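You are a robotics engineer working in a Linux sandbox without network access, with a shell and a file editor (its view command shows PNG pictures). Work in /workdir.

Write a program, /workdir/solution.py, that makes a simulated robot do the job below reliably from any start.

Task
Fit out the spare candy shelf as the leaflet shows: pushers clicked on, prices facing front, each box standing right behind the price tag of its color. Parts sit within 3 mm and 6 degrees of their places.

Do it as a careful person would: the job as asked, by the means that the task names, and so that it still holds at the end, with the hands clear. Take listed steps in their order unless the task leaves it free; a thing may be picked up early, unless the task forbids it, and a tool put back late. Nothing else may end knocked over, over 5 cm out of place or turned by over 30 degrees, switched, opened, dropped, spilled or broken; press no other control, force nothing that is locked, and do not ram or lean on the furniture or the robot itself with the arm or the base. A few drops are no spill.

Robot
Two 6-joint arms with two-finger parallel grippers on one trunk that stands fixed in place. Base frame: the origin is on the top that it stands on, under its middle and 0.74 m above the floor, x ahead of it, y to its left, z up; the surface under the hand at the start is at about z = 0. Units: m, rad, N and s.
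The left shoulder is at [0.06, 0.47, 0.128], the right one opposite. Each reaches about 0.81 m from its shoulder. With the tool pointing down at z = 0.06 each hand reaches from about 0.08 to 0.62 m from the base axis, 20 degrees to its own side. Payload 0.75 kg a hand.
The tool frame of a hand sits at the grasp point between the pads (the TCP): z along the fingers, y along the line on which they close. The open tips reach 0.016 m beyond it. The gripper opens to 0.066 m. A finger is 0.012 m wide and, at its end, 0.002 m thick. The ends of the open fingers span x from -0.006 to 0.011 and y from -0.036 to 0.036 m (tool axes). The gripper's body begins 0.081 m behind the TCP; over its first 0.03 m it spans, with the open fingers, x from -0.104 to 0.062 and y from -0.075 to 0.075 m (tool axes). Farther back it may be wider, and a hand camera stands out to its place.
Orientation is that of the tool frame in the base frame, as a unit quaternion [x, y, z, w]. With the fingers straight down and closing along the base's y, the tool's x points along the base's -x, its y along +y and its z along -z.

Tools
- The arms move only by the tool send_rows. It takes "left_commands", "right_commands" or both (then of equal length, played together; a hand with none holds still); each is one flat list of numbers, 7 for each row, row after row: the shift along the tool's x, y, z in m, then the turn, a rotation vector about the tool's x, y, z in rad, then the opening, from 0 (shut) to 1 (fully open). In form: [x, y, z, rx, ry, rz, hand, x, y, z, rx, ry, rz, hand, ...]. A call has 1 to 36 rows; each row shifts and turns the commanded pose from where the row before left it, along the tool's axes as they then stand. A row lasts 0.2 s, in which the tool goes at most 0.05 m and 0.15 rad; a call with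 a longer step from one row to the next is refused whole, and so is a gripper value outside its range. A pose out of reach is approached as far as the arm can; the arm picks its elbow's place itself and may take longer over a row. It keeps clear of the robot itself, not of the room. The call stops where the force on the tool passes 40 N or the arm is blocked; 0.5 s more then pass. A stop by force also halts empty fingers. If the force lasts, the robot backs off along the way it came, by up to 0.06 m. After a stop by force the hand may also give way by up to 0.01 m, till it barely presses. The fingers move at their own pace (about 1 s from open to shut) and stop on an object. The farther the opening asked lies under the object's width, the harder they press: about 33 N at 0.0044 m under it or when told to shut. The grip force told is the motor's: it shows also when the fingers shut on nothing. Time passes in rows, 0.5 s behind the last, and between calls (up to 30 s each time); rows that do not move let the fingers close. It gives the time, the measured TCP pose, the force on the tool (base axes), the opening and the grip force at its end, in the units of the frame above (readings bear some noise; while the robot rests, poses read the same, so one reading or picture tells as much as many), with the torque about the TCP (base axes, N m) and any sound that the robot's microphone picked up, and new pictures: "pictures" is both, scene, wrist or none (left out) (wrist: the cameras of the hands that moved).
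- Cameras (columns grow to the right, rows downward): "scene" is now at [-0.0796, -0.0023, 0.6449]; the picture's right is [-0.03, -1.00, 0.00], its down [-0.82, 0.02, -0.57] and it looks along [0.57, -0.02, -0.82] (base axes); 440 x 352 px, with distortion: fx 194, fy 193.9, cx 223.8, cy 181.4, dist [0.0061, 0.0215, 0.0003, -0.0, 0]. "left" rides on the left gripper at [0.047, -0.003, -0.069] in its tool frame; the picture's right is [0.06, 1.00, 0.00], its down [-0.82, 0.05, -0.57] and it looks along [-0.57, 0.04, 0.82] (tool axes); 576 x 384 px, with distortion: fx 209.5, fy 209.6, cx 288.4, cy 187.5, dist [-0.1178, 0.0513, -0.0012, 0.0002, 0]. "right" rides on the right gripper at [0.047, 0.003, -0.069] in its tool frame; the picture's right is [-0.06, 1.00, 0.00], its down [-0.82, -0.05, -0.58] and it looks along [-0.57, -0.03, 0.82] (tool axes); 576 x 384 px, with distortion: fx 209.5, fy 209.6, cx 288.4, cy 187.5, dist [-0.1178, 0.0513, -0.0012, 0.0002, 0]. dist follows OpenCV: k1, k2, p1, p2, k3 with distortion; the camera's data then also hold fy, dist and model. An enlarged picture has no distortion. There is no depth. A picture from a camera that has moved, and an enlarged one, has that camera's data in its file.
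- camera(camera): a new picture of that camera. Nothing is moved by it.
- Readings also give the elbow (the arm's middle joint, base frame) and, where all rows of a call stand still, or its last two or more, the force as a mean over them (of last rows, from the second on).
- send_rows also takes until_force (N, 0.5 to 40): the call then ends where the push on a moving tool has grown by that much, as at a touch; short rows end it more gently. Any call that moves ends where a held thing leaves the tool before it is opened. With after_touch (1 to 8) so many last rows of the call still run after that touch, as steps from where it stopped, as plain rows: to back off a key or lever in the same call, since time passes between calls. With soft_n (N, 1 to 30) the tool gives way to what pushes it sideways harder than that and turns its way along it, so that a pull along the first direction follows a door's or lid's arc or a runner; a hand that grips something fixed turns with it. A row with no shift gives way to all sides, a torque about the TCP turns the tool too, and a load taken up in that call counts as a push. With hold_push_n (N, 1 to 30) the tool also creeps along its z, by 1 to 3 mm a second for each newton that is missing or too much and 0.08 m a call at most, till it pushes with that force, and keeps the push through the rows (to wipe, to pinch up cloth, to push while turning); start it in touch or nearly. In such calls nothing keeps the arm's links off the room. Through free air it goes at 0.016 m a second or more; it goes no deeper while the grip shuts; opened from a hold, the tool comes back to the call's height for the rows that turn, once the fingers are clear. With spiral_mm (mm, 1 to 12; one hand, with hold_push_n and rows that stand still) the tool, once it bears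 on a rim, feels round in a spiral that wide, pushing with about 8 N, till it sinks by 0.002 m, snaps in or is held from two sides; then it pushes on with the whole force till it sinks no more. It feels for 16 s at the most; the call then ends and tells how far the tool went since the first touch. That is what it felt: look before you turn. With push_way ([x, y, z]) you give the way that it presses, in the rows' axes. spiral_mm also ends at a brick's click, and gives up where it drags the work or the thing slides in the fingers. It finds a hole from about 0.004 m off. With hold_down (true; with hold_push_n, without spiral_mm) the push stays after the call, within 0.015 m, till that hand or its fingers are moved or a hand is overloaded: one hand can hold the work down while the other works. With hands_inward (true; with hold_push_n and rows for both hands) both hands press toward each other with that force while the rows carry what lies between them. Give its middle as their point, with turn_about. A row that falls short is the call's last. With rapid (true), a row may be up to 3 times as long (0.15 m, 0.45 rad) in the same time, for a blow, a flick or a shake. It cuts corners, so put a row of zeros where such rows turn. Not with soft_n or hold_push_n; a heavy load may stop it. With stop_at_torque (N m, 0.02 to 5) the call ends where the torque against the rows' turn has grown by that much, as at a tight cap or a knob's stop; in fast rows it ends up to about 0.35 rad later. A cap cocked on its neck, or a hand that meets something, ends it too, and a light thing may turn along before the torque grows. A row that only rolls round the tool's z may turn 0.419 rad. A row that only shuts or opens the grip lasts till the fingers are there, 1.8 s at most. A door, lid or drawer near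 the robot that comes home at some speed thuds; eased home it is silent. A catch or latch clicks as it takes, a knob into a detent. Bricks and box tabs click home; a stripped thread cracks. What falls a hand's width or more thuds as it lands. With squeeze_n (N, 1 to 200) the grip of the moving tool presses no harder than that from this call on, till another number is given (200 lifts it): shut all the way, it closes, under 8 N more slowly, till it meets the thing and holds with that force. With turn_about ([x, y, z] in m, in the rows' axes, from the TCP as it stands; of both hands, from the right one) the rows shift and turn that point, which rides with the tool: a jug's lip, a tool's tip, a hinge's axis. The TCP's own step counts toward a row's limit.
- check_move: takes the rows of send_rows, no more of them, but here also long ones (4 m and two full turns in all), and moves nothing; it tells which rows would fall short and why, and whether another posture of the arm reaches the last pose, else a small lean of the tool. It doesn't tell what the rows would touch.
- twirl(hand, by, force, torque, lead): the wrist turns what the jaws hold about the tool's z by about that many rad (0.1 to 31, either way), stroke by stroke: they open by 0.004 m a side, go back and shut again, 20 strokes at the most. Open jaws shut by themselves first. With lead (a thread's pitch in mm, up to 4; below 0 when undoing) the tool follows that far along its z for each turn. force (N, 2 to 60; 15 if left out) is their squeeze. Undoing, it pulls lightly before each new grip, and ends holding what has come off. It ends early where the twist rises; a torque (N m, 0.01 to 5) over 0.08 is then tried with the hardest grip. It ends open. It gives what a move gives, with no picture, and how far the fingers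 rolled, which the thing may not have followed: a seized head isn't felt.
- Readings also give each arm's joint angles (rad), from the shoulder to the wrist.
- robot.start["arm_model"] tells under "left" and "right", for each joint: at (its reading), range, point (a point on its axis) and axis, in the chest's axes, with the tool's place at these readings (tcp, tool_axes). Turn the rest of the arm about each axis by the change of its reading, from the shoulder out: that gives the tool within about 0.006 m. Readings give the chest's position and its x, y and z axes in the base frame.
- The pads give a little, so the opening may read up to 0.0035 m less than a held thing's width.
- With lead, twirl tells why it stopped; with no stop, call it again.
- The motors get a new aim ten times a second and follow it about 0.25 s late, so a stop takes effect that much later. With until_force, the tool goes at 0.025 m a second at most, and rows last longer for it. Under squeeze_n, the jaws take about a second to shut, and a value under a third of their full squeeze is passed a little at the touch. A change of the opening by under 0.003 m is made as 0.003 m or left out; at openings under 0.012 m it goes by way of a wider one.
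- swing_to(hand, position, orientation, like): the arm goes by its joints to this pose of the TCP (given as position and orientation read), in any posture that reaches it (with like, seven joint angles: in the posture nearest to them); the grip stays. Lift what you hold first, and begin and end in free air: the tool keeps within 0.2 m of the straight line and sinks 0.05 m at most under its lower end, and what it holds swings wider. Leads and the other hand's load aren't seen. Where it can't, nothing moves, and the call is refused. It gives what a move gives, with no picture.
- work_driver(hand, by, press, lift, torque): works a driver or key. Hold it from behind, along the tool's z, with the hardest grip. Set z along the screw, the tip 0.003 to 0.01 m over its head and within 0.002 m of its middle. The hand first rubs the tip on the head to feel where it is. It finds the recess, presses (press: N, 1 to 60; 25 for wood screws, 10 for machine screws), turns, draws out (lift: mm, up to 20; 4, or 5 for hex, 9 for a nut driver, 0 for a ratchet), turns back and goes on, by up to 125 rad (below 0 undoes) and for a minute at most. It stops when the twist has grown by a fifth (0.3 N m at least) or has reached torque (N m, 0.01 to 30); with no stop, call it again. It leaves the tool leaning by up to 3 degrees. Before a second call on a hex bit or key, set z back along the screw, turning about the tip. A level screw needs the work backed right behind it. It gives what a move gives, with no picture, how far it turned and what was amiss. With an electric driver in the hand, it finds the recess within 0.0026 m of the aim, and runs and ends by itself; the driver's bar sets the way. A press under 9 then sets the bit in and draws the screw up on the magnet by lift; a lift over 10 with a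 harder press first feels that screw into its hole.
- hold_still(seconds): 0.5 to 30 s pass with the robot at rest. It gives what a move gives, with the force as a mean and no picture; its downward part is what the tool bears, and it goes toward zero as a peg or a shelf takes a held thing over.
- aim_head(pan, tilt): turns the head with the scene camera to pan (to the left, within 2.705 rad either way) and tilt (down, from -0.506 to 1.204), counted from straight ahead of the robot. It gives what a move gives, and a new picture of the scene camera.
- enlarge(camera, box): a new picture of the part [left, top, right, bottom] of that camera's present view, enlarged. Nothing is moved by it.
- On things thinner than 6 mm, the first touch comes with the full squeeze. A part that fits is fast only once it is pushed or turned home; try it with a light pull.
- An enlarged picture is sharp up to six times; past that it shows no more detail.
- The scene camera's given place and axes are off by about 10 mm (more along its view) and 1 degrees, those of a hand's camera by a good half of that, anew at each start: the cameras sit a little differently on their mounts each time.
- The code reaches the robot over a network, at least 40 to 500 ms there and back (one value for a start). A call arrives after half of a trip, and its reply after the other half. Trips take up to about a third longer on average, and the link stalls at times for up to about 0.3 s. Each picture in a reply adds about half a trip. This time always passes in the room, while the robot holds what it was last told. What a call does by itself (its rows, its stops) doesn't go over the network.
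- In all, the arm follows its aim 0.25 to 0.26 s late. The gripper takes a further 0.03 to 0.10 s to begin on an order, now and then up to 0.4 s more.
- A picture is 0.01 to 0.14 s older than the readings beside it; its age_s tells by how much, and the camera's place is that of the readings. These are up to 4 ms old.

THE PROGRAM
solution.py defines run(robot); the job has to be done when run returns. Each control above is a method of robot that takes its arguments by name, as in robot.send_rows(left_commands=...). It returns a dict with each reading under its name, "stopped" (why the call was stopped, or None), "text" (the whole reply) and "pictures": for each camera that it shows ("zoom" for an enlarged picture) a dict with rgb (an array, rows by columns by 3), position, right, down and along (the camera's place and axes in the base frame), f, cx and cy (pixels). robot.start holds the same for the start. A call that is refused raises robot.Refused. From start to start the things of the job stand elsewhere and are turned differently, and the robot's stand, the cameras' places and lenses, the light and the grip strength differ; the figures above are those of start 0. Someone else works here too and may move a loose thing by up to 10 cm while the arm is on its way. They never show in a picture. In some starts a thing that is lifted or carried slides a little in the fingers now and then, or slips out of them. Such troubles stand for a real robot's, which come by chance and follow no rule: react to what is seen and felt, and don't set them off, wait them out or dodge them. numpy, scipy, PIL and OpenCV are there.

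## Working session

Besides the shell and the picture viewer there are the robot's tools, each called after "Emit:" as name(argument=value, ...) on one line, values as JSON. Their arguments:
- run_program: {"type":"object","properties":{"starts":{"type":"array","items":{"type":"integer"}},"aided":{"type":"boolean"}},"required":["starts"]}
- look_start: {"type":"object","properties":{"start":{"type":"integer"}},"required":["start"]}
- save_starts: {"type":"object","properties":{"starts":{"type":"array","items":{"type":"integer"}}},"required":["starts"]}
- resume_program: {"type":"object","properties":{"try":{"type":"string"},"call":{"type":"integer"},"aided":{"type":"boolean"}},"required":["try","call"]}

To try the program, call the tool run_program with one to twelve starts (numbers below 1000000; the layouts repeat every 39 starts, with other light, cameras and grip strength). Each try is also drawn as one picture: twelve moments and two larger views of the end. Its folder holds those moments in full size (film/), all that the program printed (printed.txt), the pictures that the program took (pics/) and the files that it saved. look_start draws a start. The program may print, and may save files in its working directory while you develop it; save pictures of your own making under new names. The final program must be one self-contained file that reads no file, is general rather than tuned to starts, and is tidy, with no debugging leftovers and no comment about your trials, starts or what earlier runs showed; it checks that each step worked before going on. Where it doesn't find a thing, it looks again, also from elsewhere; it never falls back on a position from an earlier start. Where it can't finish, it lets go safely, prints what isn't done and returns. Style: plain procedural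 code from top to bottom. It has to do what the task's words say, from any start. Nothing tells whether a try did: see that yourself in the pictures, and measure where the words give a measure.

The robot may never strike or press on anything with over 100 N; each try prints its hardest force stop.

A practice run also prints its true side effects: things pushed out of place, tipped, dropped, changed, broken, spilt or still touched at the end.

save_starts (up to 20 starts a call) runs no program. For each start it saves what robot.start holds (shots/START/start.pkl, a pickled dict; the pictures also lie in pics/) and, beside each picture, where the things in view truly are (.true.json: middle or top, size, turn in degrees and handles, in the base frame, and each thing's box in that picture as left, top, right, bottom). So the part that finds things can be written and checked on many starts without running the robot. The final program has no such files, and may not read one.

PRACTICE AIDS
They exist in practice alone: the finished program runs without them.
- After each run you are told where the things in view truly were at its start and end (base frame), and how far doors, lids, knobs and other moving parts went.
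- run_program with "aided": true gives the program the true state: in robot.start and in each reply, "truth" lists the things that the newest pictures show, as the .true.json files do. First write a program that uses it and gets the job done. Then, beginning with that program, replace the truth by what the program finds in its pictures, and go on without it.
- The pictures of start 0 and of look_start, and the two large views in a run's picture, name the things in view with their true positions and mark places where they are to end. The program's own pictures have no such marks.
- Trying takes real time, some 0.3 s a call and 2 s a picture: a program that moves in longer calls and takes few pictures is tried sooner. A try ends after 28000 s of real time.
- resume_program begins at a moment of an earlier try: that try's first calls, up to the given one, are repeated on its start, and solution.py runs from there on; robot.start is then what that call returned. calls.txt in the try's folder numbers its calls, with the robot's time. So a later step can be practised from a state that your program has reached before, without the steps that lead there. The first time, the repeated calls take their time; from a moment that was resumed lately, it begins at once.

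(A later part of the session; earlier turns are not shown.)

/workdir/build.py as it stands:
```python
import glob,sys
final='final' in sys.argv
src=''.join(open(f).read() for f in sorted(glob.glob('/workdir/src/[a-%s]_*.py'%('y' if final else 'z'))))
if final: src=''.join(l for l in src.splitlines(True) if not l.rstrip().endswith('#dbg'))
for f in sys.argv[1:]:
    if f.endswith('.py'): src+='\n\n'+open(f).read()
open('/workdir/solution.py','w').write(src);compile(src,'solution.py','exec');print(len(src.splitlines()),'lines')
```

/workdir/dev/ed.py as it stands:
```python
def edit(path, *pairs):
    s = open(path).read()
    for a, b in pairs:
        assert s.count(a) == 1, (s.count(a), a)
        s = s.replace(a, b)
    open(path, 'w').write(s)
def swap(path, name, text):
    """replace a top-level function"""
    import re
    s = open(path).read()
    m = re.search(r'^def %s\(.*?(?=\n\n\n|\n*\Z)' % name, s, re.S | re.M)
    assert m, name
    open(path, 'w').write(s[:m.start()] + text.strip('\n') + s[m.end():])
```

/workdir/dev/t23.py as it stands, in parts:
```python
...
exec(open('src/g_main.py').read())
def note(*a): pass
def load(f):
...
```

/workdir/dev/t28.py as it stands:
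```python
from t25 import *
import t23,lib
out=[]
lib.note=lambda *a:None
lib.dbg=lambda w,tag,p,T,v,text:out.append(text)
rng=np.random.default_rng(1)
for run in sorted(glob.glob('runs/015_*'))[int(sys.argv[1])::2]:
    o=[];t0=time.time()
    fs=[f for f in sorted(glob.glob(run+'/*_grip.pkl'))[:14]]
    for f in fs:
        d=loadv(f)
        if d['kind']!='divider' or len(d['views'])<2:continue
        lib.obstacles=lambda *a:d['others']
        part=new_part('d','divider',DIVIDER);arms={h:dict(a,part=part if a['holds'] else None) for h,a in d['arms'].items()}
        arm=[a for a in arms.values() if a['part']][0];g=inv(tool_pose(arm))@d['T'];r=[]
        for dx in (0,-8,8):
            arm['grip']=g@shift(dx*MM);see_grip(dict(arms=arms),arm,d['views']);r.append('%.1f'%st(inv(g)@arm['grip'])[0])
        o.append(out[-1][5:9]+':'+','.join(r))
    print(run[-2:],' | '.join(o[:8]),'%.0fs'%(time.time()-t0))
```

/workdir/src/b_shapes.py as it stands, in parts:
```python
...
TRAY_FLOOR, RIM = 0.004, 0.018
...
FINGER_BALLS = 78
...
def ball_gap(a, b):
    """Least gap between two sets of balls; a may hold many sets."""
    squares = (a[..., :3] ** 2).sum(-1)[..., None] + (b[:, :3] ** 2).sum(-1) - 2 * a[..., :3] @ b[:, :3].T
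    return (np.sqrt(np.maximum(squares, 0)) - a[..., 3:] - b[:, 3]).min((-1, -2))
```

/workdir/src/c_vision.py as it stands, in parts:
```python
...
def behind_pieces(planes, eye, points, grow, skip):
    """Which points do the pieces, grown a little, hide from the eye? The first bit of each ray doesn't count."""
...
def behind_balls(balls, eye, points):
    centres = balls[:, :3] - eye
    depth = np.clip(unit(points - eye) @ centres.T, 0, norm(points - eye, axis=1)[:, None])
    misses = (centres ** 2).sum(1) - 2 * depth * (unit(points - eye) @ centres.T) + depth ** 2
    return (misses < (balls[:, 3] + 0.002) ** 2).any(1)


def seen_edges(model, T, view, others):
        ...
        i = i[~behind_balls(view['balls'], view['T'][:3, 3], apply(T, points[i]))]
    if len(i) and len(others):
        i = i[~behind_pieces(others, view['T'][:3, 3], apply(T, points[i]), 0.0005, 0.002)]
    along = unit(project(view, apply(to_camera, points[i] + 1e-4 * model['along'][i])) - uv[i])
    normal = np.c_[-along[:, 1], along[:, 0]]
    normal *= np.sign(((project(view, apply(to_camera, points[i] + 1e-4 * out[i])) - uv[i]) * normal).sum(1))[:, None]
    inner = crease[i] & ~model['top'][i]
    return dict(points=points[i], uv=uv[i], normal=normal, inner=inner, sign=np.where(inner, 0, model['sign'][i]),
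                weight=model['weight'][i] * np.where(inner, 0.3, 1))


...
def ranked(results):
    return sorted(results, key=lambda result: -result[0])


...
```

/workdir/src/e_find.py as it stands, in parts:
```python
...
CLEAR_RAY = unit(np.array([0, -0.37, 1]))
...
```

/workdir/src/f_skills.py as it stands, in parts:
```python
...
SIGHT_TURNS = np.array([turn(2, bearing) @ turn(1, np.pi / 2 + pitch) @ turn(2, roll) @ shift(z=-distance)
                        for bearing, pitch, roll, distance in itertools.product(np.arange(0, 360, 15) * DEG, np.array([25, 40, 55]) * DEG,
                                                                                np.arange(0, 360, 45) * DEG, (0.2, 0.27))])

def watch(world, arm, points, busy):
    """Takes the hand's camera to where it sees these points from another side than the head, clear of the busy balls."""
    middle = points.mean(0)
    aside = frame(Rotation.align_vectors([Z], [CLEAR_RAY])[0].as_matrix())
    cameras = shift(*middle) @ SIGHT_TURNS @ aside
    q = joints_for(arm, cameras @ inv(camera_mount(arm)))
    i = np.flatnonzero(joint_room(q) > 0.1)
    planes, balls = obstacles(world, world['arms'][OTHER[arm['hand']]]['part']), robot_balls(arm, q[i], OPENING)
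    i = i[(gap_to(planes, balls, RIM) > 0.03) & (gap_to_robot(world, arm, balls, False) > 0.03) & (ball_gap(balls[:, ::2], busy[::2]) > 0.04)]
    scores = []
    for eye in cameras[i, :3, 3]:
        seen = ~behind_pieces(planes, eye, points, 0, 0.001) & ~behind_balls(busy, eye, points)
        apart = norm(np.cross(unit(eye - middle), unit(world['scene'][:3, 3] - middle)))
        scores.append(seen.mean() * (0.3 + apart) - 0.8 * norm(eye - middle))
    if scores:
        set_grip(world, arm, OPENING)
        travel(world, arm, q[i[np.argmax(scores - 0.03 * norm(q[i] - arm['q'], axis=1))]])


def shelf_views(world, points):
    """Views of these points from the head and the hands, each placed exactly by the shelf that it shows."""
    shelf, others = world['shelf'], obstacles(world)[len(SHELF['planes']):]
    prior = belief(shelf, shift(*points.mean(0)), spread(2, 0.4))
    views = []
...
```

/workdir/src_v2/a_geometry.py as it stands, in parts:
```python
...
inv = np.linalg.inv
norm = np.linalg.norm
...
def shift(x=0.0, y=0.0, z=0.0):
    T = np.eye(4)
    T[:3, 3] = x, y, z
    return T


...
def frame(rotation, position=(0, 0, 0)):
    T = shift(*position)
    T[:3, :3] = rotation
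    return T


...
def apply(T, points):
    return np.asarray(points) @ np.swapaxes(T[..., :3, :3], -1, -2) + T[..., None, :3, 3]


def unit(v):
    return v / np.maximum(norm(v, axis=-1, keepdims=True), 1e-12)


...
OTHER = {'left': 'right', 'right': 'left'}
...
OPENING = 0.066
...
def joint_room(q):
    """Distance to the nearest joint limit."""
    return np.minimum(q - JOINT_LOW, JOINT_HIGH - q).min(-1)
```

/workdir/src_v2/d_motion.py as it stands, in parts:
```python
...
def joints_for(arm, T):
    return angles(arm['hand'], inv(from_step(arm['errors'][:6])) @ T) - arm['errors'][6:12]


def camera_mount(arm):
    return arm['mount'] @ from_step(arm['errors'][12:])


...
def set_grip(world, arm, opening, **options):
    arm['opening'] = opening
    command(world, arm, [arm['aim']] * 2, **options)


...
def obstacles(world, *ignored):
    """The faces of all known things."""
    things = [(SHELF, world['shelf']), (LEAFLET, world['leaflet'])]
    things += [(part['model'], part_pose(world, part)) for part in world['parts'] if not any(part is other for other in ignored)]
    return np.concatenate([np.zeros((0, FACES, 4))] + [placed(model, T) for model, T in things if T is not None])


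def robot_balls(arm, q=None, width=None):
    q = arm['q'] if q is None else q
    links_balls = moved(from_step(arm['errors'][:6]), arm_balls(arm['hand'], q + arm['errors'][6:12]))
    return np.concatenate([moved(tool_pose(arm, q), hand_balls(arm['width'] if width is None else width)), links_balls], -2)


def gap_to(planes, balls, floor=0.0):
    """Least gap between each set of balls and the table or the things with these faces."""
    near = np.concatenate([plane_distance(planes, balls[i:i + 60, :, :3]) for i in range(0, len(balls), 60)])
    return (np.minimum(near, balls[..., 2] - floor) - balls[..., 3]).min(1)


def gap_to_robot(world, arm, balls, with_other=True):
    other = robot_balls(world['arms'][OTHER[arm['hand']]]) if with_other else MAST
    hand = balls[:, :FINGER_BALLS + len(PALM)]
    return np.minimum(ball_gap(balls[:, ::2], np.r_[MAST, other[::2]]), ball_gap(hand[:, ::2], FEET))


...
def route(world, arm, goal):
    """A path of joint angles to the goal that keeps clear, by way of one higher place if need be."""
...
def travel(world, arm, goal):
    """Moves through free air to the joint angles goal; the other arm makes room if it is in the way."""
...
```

View /workdir/m1.png

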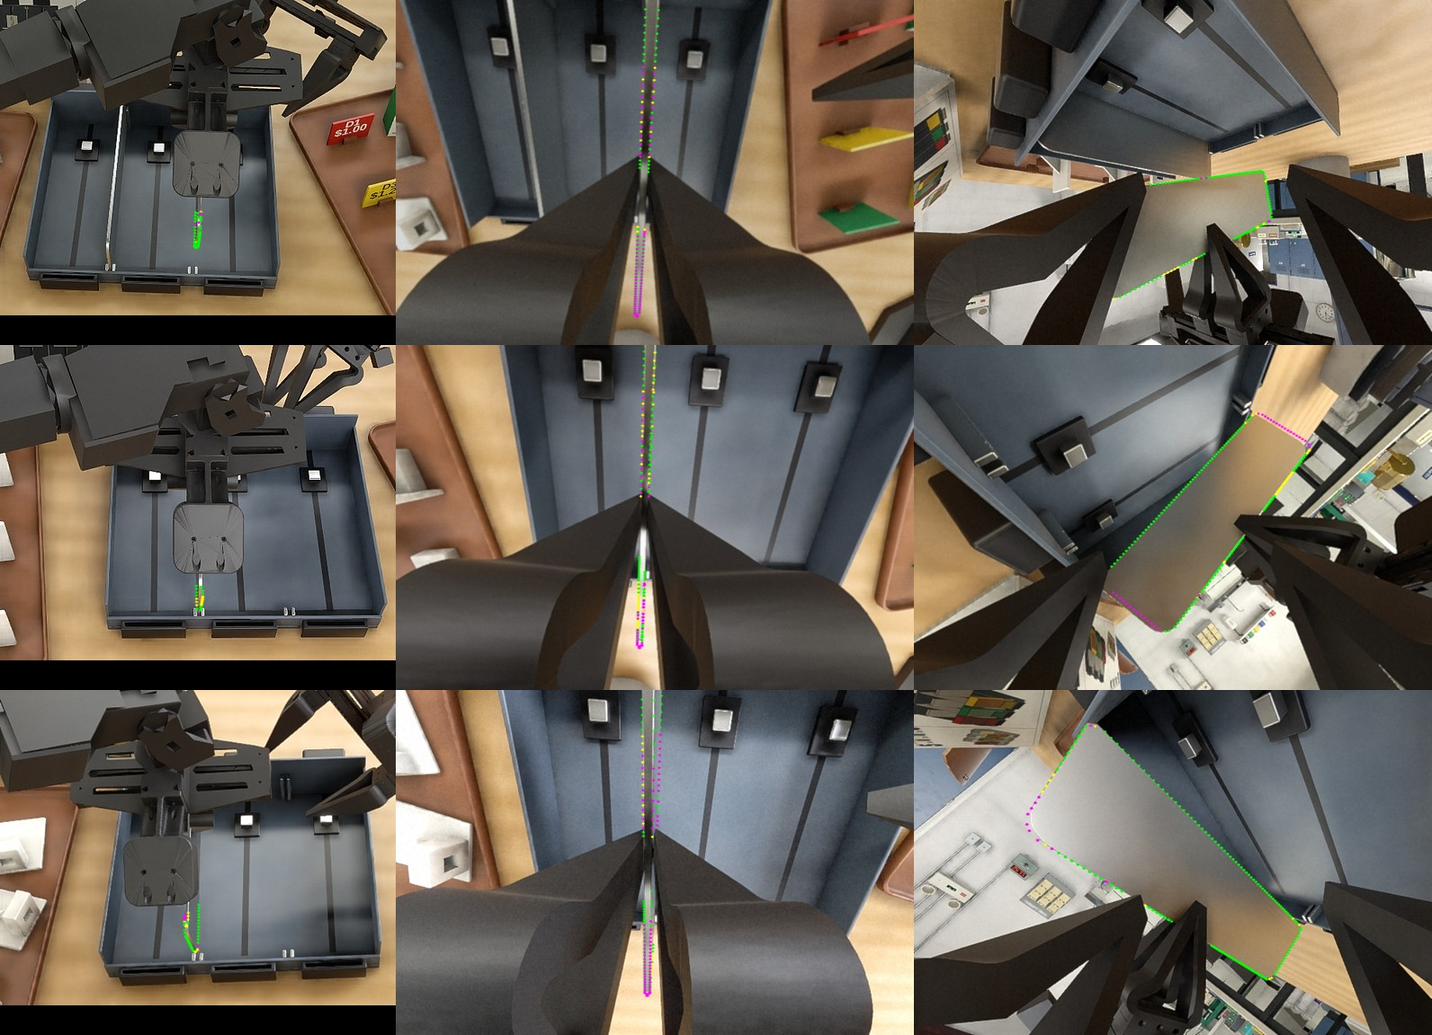

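```bash
cd /workdir; cat > /tmp/e3.py <<'E'
exec(open('dev/ed.py').read())
edit('src/c_vision.py',("weight=model['weight'][i] * np.where(inner, 0.3, 1))","weight=model['weight'][i] * np.where(inner, 0.3, 1) * np.clip(np.maximum(upper, lower)[i] / 0.25, 0.1, 1))"))
swap('src/f_skills.py','watch','''
def watch(world, arm, points, busy):
    """Takes the hand's camera to where it sees these points from another side than the head, clear of the busy balls."""
    middle = points.mean(0)
    aside = frame(Rotation.align_vectors([Z], [CLEAR_RAY])[0].as_matrix())
    cameras = shift(*middle) @ SIGHT_TURNS @ aside
    q = joints_for(arm, cameras @ inv(camera_mount(arm)))
    cameras, q = cameras[joint_room(q) > 0.1], q[joint_room(q) > 0.1]
    planes, balls = obstacles(world, world['arms'][OTHER[arm['hand']]]['part']), robot_balls(arm, q, OPENING)
    clear = (gap_to(planes, balls, RIM) > 0.03) & (gap_to_robot(world, arm, balls, False) > 0.03) & (ball_gap(balls[:, ::2], busy[::2]) > 0.04)
    choices = []
    for camera, joints, own in zip(cameras[clear], q[clear], balls[clear]):
        eye, local = camera[:3, 3], apply(inv(camera), points)
        seen = (abs(local[:, 1]) < 0.85 * local[:, 2]) & ~behind_pieces(planes, eye, points, 0, 0.001)
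        seen &= ~behind_balls(np.r_[busy, own[:FINGER_BALLS]], eye, points)
        apart = norm(np.cross(unit(eye - middle), unit(world['scene'][:3, 3] - middle)))
        choices.append((seen.mean() * (0.3 + apart) - 0.8 * norm(eye - middle) - 0.03 * norm(joints - arm['q']), joints))
    for _, joints in ranked(choices)[:6]:
        if route(world, arm, joints):
            set_grip(world, arm, OPENING)
            travel(world, arm, joints)
            return
''')
E
python3 /tmp/e3.py; export OMP_NUM_THREADS=1 OPENBLAS_NUM_THREADS=1; (python3 dev/t28.py 0 & python3 dev/t28.py 1; wait); sed -i 's/^def note(\*a): pass/import lib\ndef note(*a): pass\nlib.note=note/' dev/t23.py;  (python3 dev/t24.py 0 & python3 dev/t24.py 1; wait) | grep 015_
```

```text
44 0.51:-0.0,-0.0,-0.0 | 0.57:3.2,3.2,3.2 | 0.51:1.0,0.4,0.8 | 0.62:-0.0,-0.1,-0.0 | 0.58:0.4,-0.4,0.5 | 0.63:0.5,2.2,-0.2 | 0.70:-0.3,-7.0,-0.2 | 0.76:-0.0,-0.1,0.0 12s
48 0.65:0.1,0.1,0.1 | 0.62:-0.0,-0.1,-0.1 | 0.65:-0.0,-0.0,-0.1 | 0.61:0.2,0.2,0.2 | 0.58:-0.1,-0.1,-0.1 | 0.72:-0.0,-0.0,0.0 3s
51 0.67:-0.0,-0.0,-0.0 | 0.65:-0.0,-0.0,-0.0 | 0.64:0.0,-0.0,0.0 | 0.72:-1.9,-1.9,-1.9 | 0.63:-0.0,0.0,-0.0 | 0.70:-0.0,-0.0,-0.0 | 0.71:-0.0,-0.0,0.0 | 0.74:-0.0,-0.0,-0.0 5s
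67  0s
73 0.71:0.1,0.1,0.1 | 0.64:-0.0,-0.0,0.0 | 0.56:0.0,0.0,0.0 | 0.66:0.0,0.0,0.0 | 0.63:0.1,0.1,0.1 | 0.55:0.3,-0.1,-0.1 | 0.64:0.1,0.1,0.2 3s
31 0.54:0.0,0.0,0.0 | 0.56:0.3,0.2,0.2 | 0.69:0.0,0.0,-0.0 | 0.52:0.5,-3.1,13.8 | 0.52:-0.0,-0.0,-0.0 | 0.63:0.0,0.1,0.1 11s
45 0.54:0.5,0.5,0.5 | 0.60:1.1,1.1,1.1 | 0.63:0.2,0.1,0.2 | 0.59:-0.1,-0.1,-0.1 | 0.60:-0.0,-0.0,0.1 | 0.66:-0.1,-0.1,-0.1 5s
50 0.55:-0.0,-0.0,0.0 | 0.56:0.2,0.2,0.2 | 0.64:-0.0,-0.0,-0.0 | 0.57:-0.0,-0.0,-0.0 | 0.45:-0.3,-0.3,-0.3 | 0.61:-0.1,-0.0,-0.1 6s
60 0.49:-0.8,-0.8,-0.1 | 0.53:0.1,0.1,0.1 | 0.52:-0.0,-0.0,-0.0 | 0.63:-0.0,-0.1,-0.2 | 0.51:0.7,0.9,0.7 | 0.54:0.1,-0.0,0.1 | 0.62:-0.0,-0.0,-0.0 16s
71 0.71:0.0,0.0,0.0 | 0.72:-0.0,0.0,0.0 | 0.61:0.4,0.2,0.4 | 0.68:0.3,0.2,0.1 | 0.55:-10.0,-10.0,-2.1 | 0.56:-10.3,-10.3,-1.5 | 0.52:-11.5,-11.5,0.4 | 0.56:-11.2,-11.2,1.2 6s
015_start31 0.67 0.66 0.80 0.75 0.64 0.68 0.79 0.79 0.74 0.68 0.81 14s
015_start44 0.72 0.68 0.90 0.89 0.85 0.71 0.78 0.80 0.72 0.68 0.80 14s
015_start45 0.64 0.59 0.78 0.67 0.65 0.67 0.78 0.76 0.70 0.67 0.75 14s
015_start48 0.62 0.58 0.76 0.70 0.70 0.62 0.77 0.78 0.73 0.71 0.80 15s
015_start50 0.64 0.60 0.70 0.69 0.64 0.67 0.78 0.78 0.78 0.64 0.78 15s
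015_start51 0.78 0.65 0.82 0.71 0.66 0.72 0.80 0.79 0.74 0.68 0.80 14s
015_start60 0.72 0.68 0.65 0.61 0.58 0.61 0.76 0.70 0.73 0.55 0.72 14s
015_start73 0.65 0.64 0.77 0.75 0.60 0.61 0.78 0.74 0.74 0.64 0.77 15s
015_start71 0.75 0.69 0.77 0.69 0.64 0.62 0.67 0.77 0.64 0.61 0.72 15s
```

```bash
cd /workdir && python3 build.py && wc -l src/* solution.py && cat src/a_geometry.py src/b_shapes.py
```

```text
1813 lines
   107 src/a_geometry.py
   162 src/b_shapes.py
   297 src/c_vision.py
   269 src/d_motion.py
   304 src/e_find.py
   477 src/f_skills.py
   151 src/g_main.py
    46 src/z_debug.py
  1813 solution.py
  3626 total
"""Fits out the spare candy shelf: dividers, pushers, price tags and boxes, in the leaflet's order.

Poses are 4 x 4 matrices in a world frame that lies on the table, close to the robot's base frame.
"""
import itertools

import cv2
import numpy as np
from scipy.optimize import least_squares
from scipy.spatial import ConvexHull
from scipy.spatial.transform import Rotation

MM = 0.001
DEG = np.pi / 180
X, Y, Z = np.eye(3)
inv = np.linalg.inv
norm = np.linalg.norm


# ---------------------------------------------------------------- poses

def shift(x=0.0, y=0.0, z=0.0):
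    T = np.eye(4)
    T[:3, 3] = x, y, z
    return T


def turn(axis, angle):
    """Turn about the axis 0, 1 or 2; many angles give many poses."""
    i, j = (axis + 1) % 3, (axis + 2) % 3
    T = np.tile(np.eye(4), np.shape(angle) + (1, 1))
    T[..., i, i] = T[..., j, j] = np.cos(angle)
    T[..., j, i] = np.sin(angle)
    T[..., i, j] = -np.sin(angle)
    return T


def frame(rotation, position=(0, 0, 0)):
    T = shift(*position)
    T[:3, :3] = rotation
    return T


def from_step(step):
    """Pose from a shift and a rotation vector."""
    return frame(cv2.Rodrigues(np.array(step[3:], float))[0], step[:3])


def to_step(T):
    return np.r_[T[:3, 3], Rotation.from_matrix(T[:3, :3]).as_rotvec()]


def apply(T, points):
    return np.asarray(points) @ np.swapaxes(T[..., :3, :3], -1, -2) + T[..., None, :3, 3]


def unit(v):
    return v / np.maximum(norm(v, axis=-1, keepdims=True), 1e-12)


def spread(shifts, turns):
    """Six tolerances from millimetres and degrees."""
    return np.r_[np.ones(3) * shifts * MM, np.ones(3) * turns * DEG]


def adjoint(T):
    """Carries a small step from the frame T to the frame that T is given in."""
    R = T[:3, :3]
    return np.block([[R, np.cross(T[:3, 3], R.T).T], [np.zeros((3, 3)), R]])


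# ---------------------------------------------------------------- arm kinematics

HANDS = ('left', 'right')
OTHER = {'left': 'right', 'right': 'left'}
SIDE = {'left': 1, 'right': -1}
SHOULDER = {hand: np.array([0.06, 0.47 * SIDE[hand], 0.128]) for hand in HANDS}
UPPER_ARM, FOREARM, TOOL = 0.30594, 0.3, 0.1998
JOINT_LOW = np.array([-2.9, -1.55, 0.3, -2.95, 0.25, -2.95])
JOINT_HIGH = np.array([2.9, 1.38, 2.8, 2.95, 2.14, 2.95])
JOINT_ZERO = np.array([0, 0.1957, -0.1957, 0, -0.0005, 0])
DOWN = turn(1, np.pi)
OPENING = 0.066


def links(hand, q):
    """Frames of the elbow, the wrist and the tool at the joint angles q."""
    q = np.moveaxis(q, -1, 0)
    elbow = shift(*SHOULDER[hand]) @ turn(2, q[0]) @ turn(1, q[1]) @ shift(z=UPPER_ARM)
    wrist = elbow @ turn(1, q[2]) @ shift(z=FOREARM)
    return elbow, wrist, wrist @ turn(2, q[3]) @ turn(1, q[4]) @ turn(2, q[5]) @ shift(z=TOOL)


def angles(hand, T):
    """Joint angles of a tool pose. Out of reach, the elbow comes out straight."""
    w = np.moveaxis(T[..., :3, 3] - T[..., :3, 2] * TOOL - SHOULDER[hand], -1, 0)
    bend = np.arccos(np.clip(((w * w).sum(0) - UPPER_ARM ** 2 - FOREARM ** 2) / (2 * UPPER_ARM * FOREARM), -1, 1))
    waist = np.arctan2(w[1], w[0])
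    lean = np.arctan2(np.hypot(w[0], w[1]), w[2]) - np.arctan2(FOREARM * np.sin(bend), UPPER_ARM + FOREARM * np.cos(bend))
    M = turn(1, -lean - bend) @ turn(2, -waist) @ T
    return np.stack([waist, lean, bend, np.arctan2(M[..., 1, 2], M[..., 0, 2]), np.arccos(np.clip(M[..., 2, 2], -1, 1)),
                     np.arctan2(M[..., 2, 1], -M[..., 2, 0])], -1)


def joint_room(q):
    """Distance to the nearest joint limit."""
    return np.minimum(q - JOINT_LOW, JOINT_HIGH - q).min(-1)


# ---------------------------------------------------------------- shapes of the things (millimetres)

FACES = 10


def solid(points, edges='outline', rounding=0.5, sign=1, weight=1.0, opaque=True):
    """A convex piece. Its edges show as 'outline', 'all', 'top' or 'none'; sign -1 is darker than its ground."""
    points = np.array(points, float) * MM
    planes = ConvexHull(points).equations
    planes = planes[np.unique(np.round(planes, 5) + 0.0, axis=0, return_index=True)[1]]
    return dict(points=points, planes=planes, edges=edges, rounding=rounding * MM, sign=sign, weight=weight, opaque=opaque)


def block(xs, ys, zs, **looks):
    return solid(list(itertools.product(xs, ys, zs)), **looks)


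def prism(outline, ys, **looks):
    return solid([(x, y, z) for x, z in outline for y in ys], **looks)


def edge_samples(piece, spacing):
    """Rows of place, direction, both face normals and the looks, along the edges of a piece."""
    rows = []
    for a, b in itertools.combinations(piece['planes'][np.argsort(-piece['planes'][:, 2])], 2):
        ends = piece['points'][(abs(piece['points'] @ np.c_[a[:3], b[:3]] + [a[3], b[3]]) < 1e-6).all(1)]
        if len(ends) < 2 or (piece['edges'] == 'top' and a[2] < 0.5):
            continue
        length = norm(ends[1] - ends[0])
        if length < 0.0025 or a[:3] @ b[:3] > 0.9:
            continue
        count = max(2, int(length / spacing + 0.4))
        margin = min(0.25, (piece['rounding'] + 0.0005) / length)
        inset = piece['rounding'] * (a[:3] + b[:3]) / (1 + a[:3] @ b[:3])
        for share in margin + (1 - 2 * margin) * (np.arange(count) + 0.5) / count:
            rows.append([*(ends[0] + (ends[1] - ends[0]) * share - inset), *unit(ends[1] - ends[0]), *a[:3], *b[:3],
                         piece['rounding'], piece['sign'], piece['weight'], piece['edges'] != 'outline', piece['edges'] == 'top'])
    return rows


def rest_poses(corners, middle):
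    """Upright first, then the other ways in which a thing lies firmly on a level top, its middle over the origin."""
    planes = solid(corners / MM)['planes']
    poses = [shift(*-middle[:2])]
    for plane in planes[abs(planes[:, 2]) < 0.99]:
        height = -(plane[:3] @ middle + plane[3])
        if np.sort(-(planes[:, :3] @ middle + planes[:, 3]) / np.maximum(planes[:, :3] @ plane[:3], 1e-6))[0] > height - 1e-6:
            R = Rotation.align_vectors([-Z], [plane[:3]])[0].as_matrix()
            pose = frame(R, height * Z - R @ middle)
            foot = apply(pose, corners)
            if np.linalg.svd(foot[foot[:, 2] < 1e-5, :2])[1][1] > 0.2 * height:
                poses.append(pose)
    return poses


def leaning_poses(model):
    """The ways in which a thing may lie flat or across others, its middle over the origin."""
    tilts = [np.eye(4)] + [turn(axis, angle * DEG) for axis in (0, 1) for angle in (-40, -20, 20, 40)]
    poses = [tilt @ rest for rest in model['rests'] for tilt in tilts]
    return [shift(*-apply(T, [model['middle']])[0, :2], -apply(T, model['corners'])[:, 2].min()) @ T for T in poses]


def shape(pieces, spacing=0.003, colour='white', tint=(0.33, 0.33, 0.33), lax=0.0):
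    """A thing made of convex pieces. Its colour stands out by tint; lax lets edges of any other contrast count."""
    rows = np.array([row for piece in pieces if piece['edges'] != 'none' for row in edge_samples(piece, spacing)])
    opaque = [piece for piece in pieces if piece['opaque']]
    corners = np.concatenate([piece['points'] for piece in opaque])
    middle = np.average([piece['points'].mean(0) for piece in opaque], 0, [ConvexHull(piece['points']).volume for piece in opaque])
    return dict(points=rows[:, :3], along=rows[:, 3:6], upper=rows[:, 6:9], lower=rows[:, 9:12], rounding=rows[:, 12],
                sign=rows[:, 13], weight=rows[:, 14], creased=rows[:, 15] > 0, top=rows[:, 16] > 0,
                planes=np.array([np.resize(piece['planes'], (FACES, 4)) for piece in opaque]),
                pieces=[piece['points'] for piece in opaque], corners=corners, middle=middle, size=norm(np.ptp(corners, axis=0)),
                rests=rest_poses(corners, middle), colour=colour, tint=np.array(tint, np.float32), lax=lax)


TRAY_FLOOR, RIM = 0.004, 0.018
LANES = (81, 0, -81)
GUIDES = (40.5, -40.5)
BOX_X = -85.9
FLOOR, STUD_X, PAD_TOP, STUD_TOP, HOLDER_X, HOLDER_TOP, REAR_GUIDE_TOP = 5, 60, 8.8, 16, -107.5, 20, 39.6


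def shelf_shape():
    """x points to the back wall, y to the left; the origin lies under the middle of the floor."""
    wall = dict(rounding=0.6, sign=0, weight=0.5)
    pieces = [block((-103, 103), (-123, 123), (0.3, FLOOR), edges='none'),
              block((100, 103), (-123, 123), (0.3, 59.7), **wall), block((-103, -100), (-123, 123), (0.3, 21.8), **wall)]
    for side in (1, -1):
        pieces.append(prism([(-103, 0.3), (103, 0.3), (103, 43.5), (-98.2, 43.5), (-103, 21.8)], (120 * side, 123 * side), **wall))
        for y in GUIDES:
            post = (y + 1.8 * side, y + 5 * side)
            pieces.append(block((92, 100), post, (FLOOR, REAR_GUIDE_TOP), edges='top', rounding=0.6))
            pieces.append(block((-100, -92), post, (FLOOR, 21.8), edges='top', rounding=0.6))
    for y in LANES:
        pieces += [block((-88, 100), (y - 3, y + 3), (FLOOR - 1, FLOOR), edges='top', rounding=0, sign=-1, opaque=False),
                   block((STUD_X - 15, STUD_X + 15), (y - 13, y + 13), (FLOOR, PAD_TOP), rounding=0.8, sign=-1),
                   block((STUD_X - 6.1, STUD_X + 6.1), (y - 6.1, y + 6.1), (PAD_TOP, 15.8), edges='top', rounding=1),
                   block((-111.9, -103), (y - 28.8, y + 28.8), (0, 19.8), rounding=0.8, sign=-1),
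                   block((HOLDER_X - 1.9, HOLDER_X + 1.9), (y - 25.5, y + 25.5), (19, 20.1), edges='top', rounding=0, sign=-1,
                         opaque=False),
                   block((103, 123.6), (y - 21.8, y + 21.8), (6.5, 49.6), rounding=2.5, sign=-1, weight=0.5)]
    return shape(pieces)


TINTS = {'red': (0.6, -0.9, 0.0), 'green': (-0.7, 0.7, 0.0), 'yellow': (0.0, 0.7, -0.7)}
SHELF = shelf_shape()
LEAFLET = shape([prism([(0, 0), (3, 0), (156, 263.5), (153, 265)], (-210, 210))], 0.008, tint=(0.0, 0.3, 0.7), lax=0.5)
DIVIDER = shape([prism([(-99.5, 4), (-95.5, 0), (95.5, 0), (99.5, 4), (99.5, 53), (94.5, 58), (-94.5, 58), (-99.5, 53)], (-1.5, 1.5),
                       sign=0, weight=0.5),
                 block((-93, 93), (-1.5, 1.5), (57, 58), edges='top', opaque=False)])
DIVIDER['weight'] = DIVIDER['weight'] * np.where(abs(DIVIDER['along'][:, 0]) < 0.9, 3, 1)
PUSHER = shape([block((-20.2, -16.4), (-28, 28), (0, 64), rounding=1.4),
                block((-16.4, 16.5), (-15, 15), (0, 14), edges='all', rounding=1.4),
                prism([(-16.4, 14), (11.4, 14), (-16.4, 40.2)], (-2, 2), edges='all')], 0.002, tint=(0.1, 0.3, 0.6), lax=0.4)
TAGS = {colour: shape([block((-1.5, 1.5), (-25, 25), (0, 38))], 0.002, colour, tint, 0.15) for colour, tint in TINTS.items()}
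BOXES = {colour: shape([block((-13, 13), (-31, 31), (0, 92), edges='all')], 0.003, colour, tint, 0.3) for colour, tint in TINTS.items()}


def plane_distance(planes, points):
    """Distance of each point from the nearest piece, below zero inside it."""
    flat = planes.reshape(-1, 4).astype(np.float32)
    heights = flat[:, :3] @ points.reshape(-1, 3).T.astype(np.float32) + flat[:, 3:]
    return heights.reshape(len(planes), FACES, -1).max(1).min(0).reshape(points.shape[:-1])


# ---------------------------------------------------------------- the robot as a set of balls (x, y, z, radius)

TIP = 0.016
PALM = np.array([(x, y, -86, 19) for x in (-6, 6) for y in range(-60, 61, 20)]
                + [(30, 0, -86, 14), (50, 0, -80, 15), (-45, 0, -118, 22), (-70, 0, -116, 29), (-88, 0, -108, 29)]
                + [(0, 0, z, 36) for z in (-120, -145, -170, -198)]) * MM
FINGER_BALLS = 78


def hand_balls(width):
    """The gripper in its tool frame, fingers first."""
    back = np.array([1.5, 4, 7, 10.5, 14.5, 19, 24.5, 31, 39, 48, 58, 68, 80]) * MM
    radius = np.clip(0.0008 + 0.195 * back, 0.0015, 0.0105)
    reach = np.minimum(0.006 + 0.36 * back, 0.029) - radius
    fingers = [np.c_[0.002 + rib * reach, side * (width / 2 + 0.085 * back + radius), TIP - back, radius]
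               for side in (1, -1) for rib in (-1, 0, 1)]
    return np.concatenate(fingers + [PALM])


def moved(T, balls):
    centres = apply(T, balls[..., :3])
    return np.concatenate([centres, np.broadcast_to(balls[..., 3:], centres.shape[:-1] + (1,))], -1)


def arm_balls(hand, q):
    elbow, wrist, _ = links(hand, q)
    upper = np.array([(-0.03, 0, -back, 0.048) for back in (0, 0.05, 0.1, 0.15, 0.2, 0.25)])
    fore = np.array([(0, 0, -back, 0.04) for back in (0.03, 0.07, 0.11, 0.15, 0.19, 0.23, 0.27)])
    return np.concatenate([moved(elbow, upper), moved(wrist, fore)], -2)


def ball_gap(a, b):
    """Least gap between two sets of balls; a may hold many sets."""
    squares = (a[..., :3] ** 2).sum(-1)[..., None] + (b[:, :3] ** 2).sum(-1) - 2 * a[..., :3] @ b[:, :3].T
    return (np.sqrt(np.maximum(squares, 0)) - a[..., 3:] - b[:, 3]).min((-1, -2))
```

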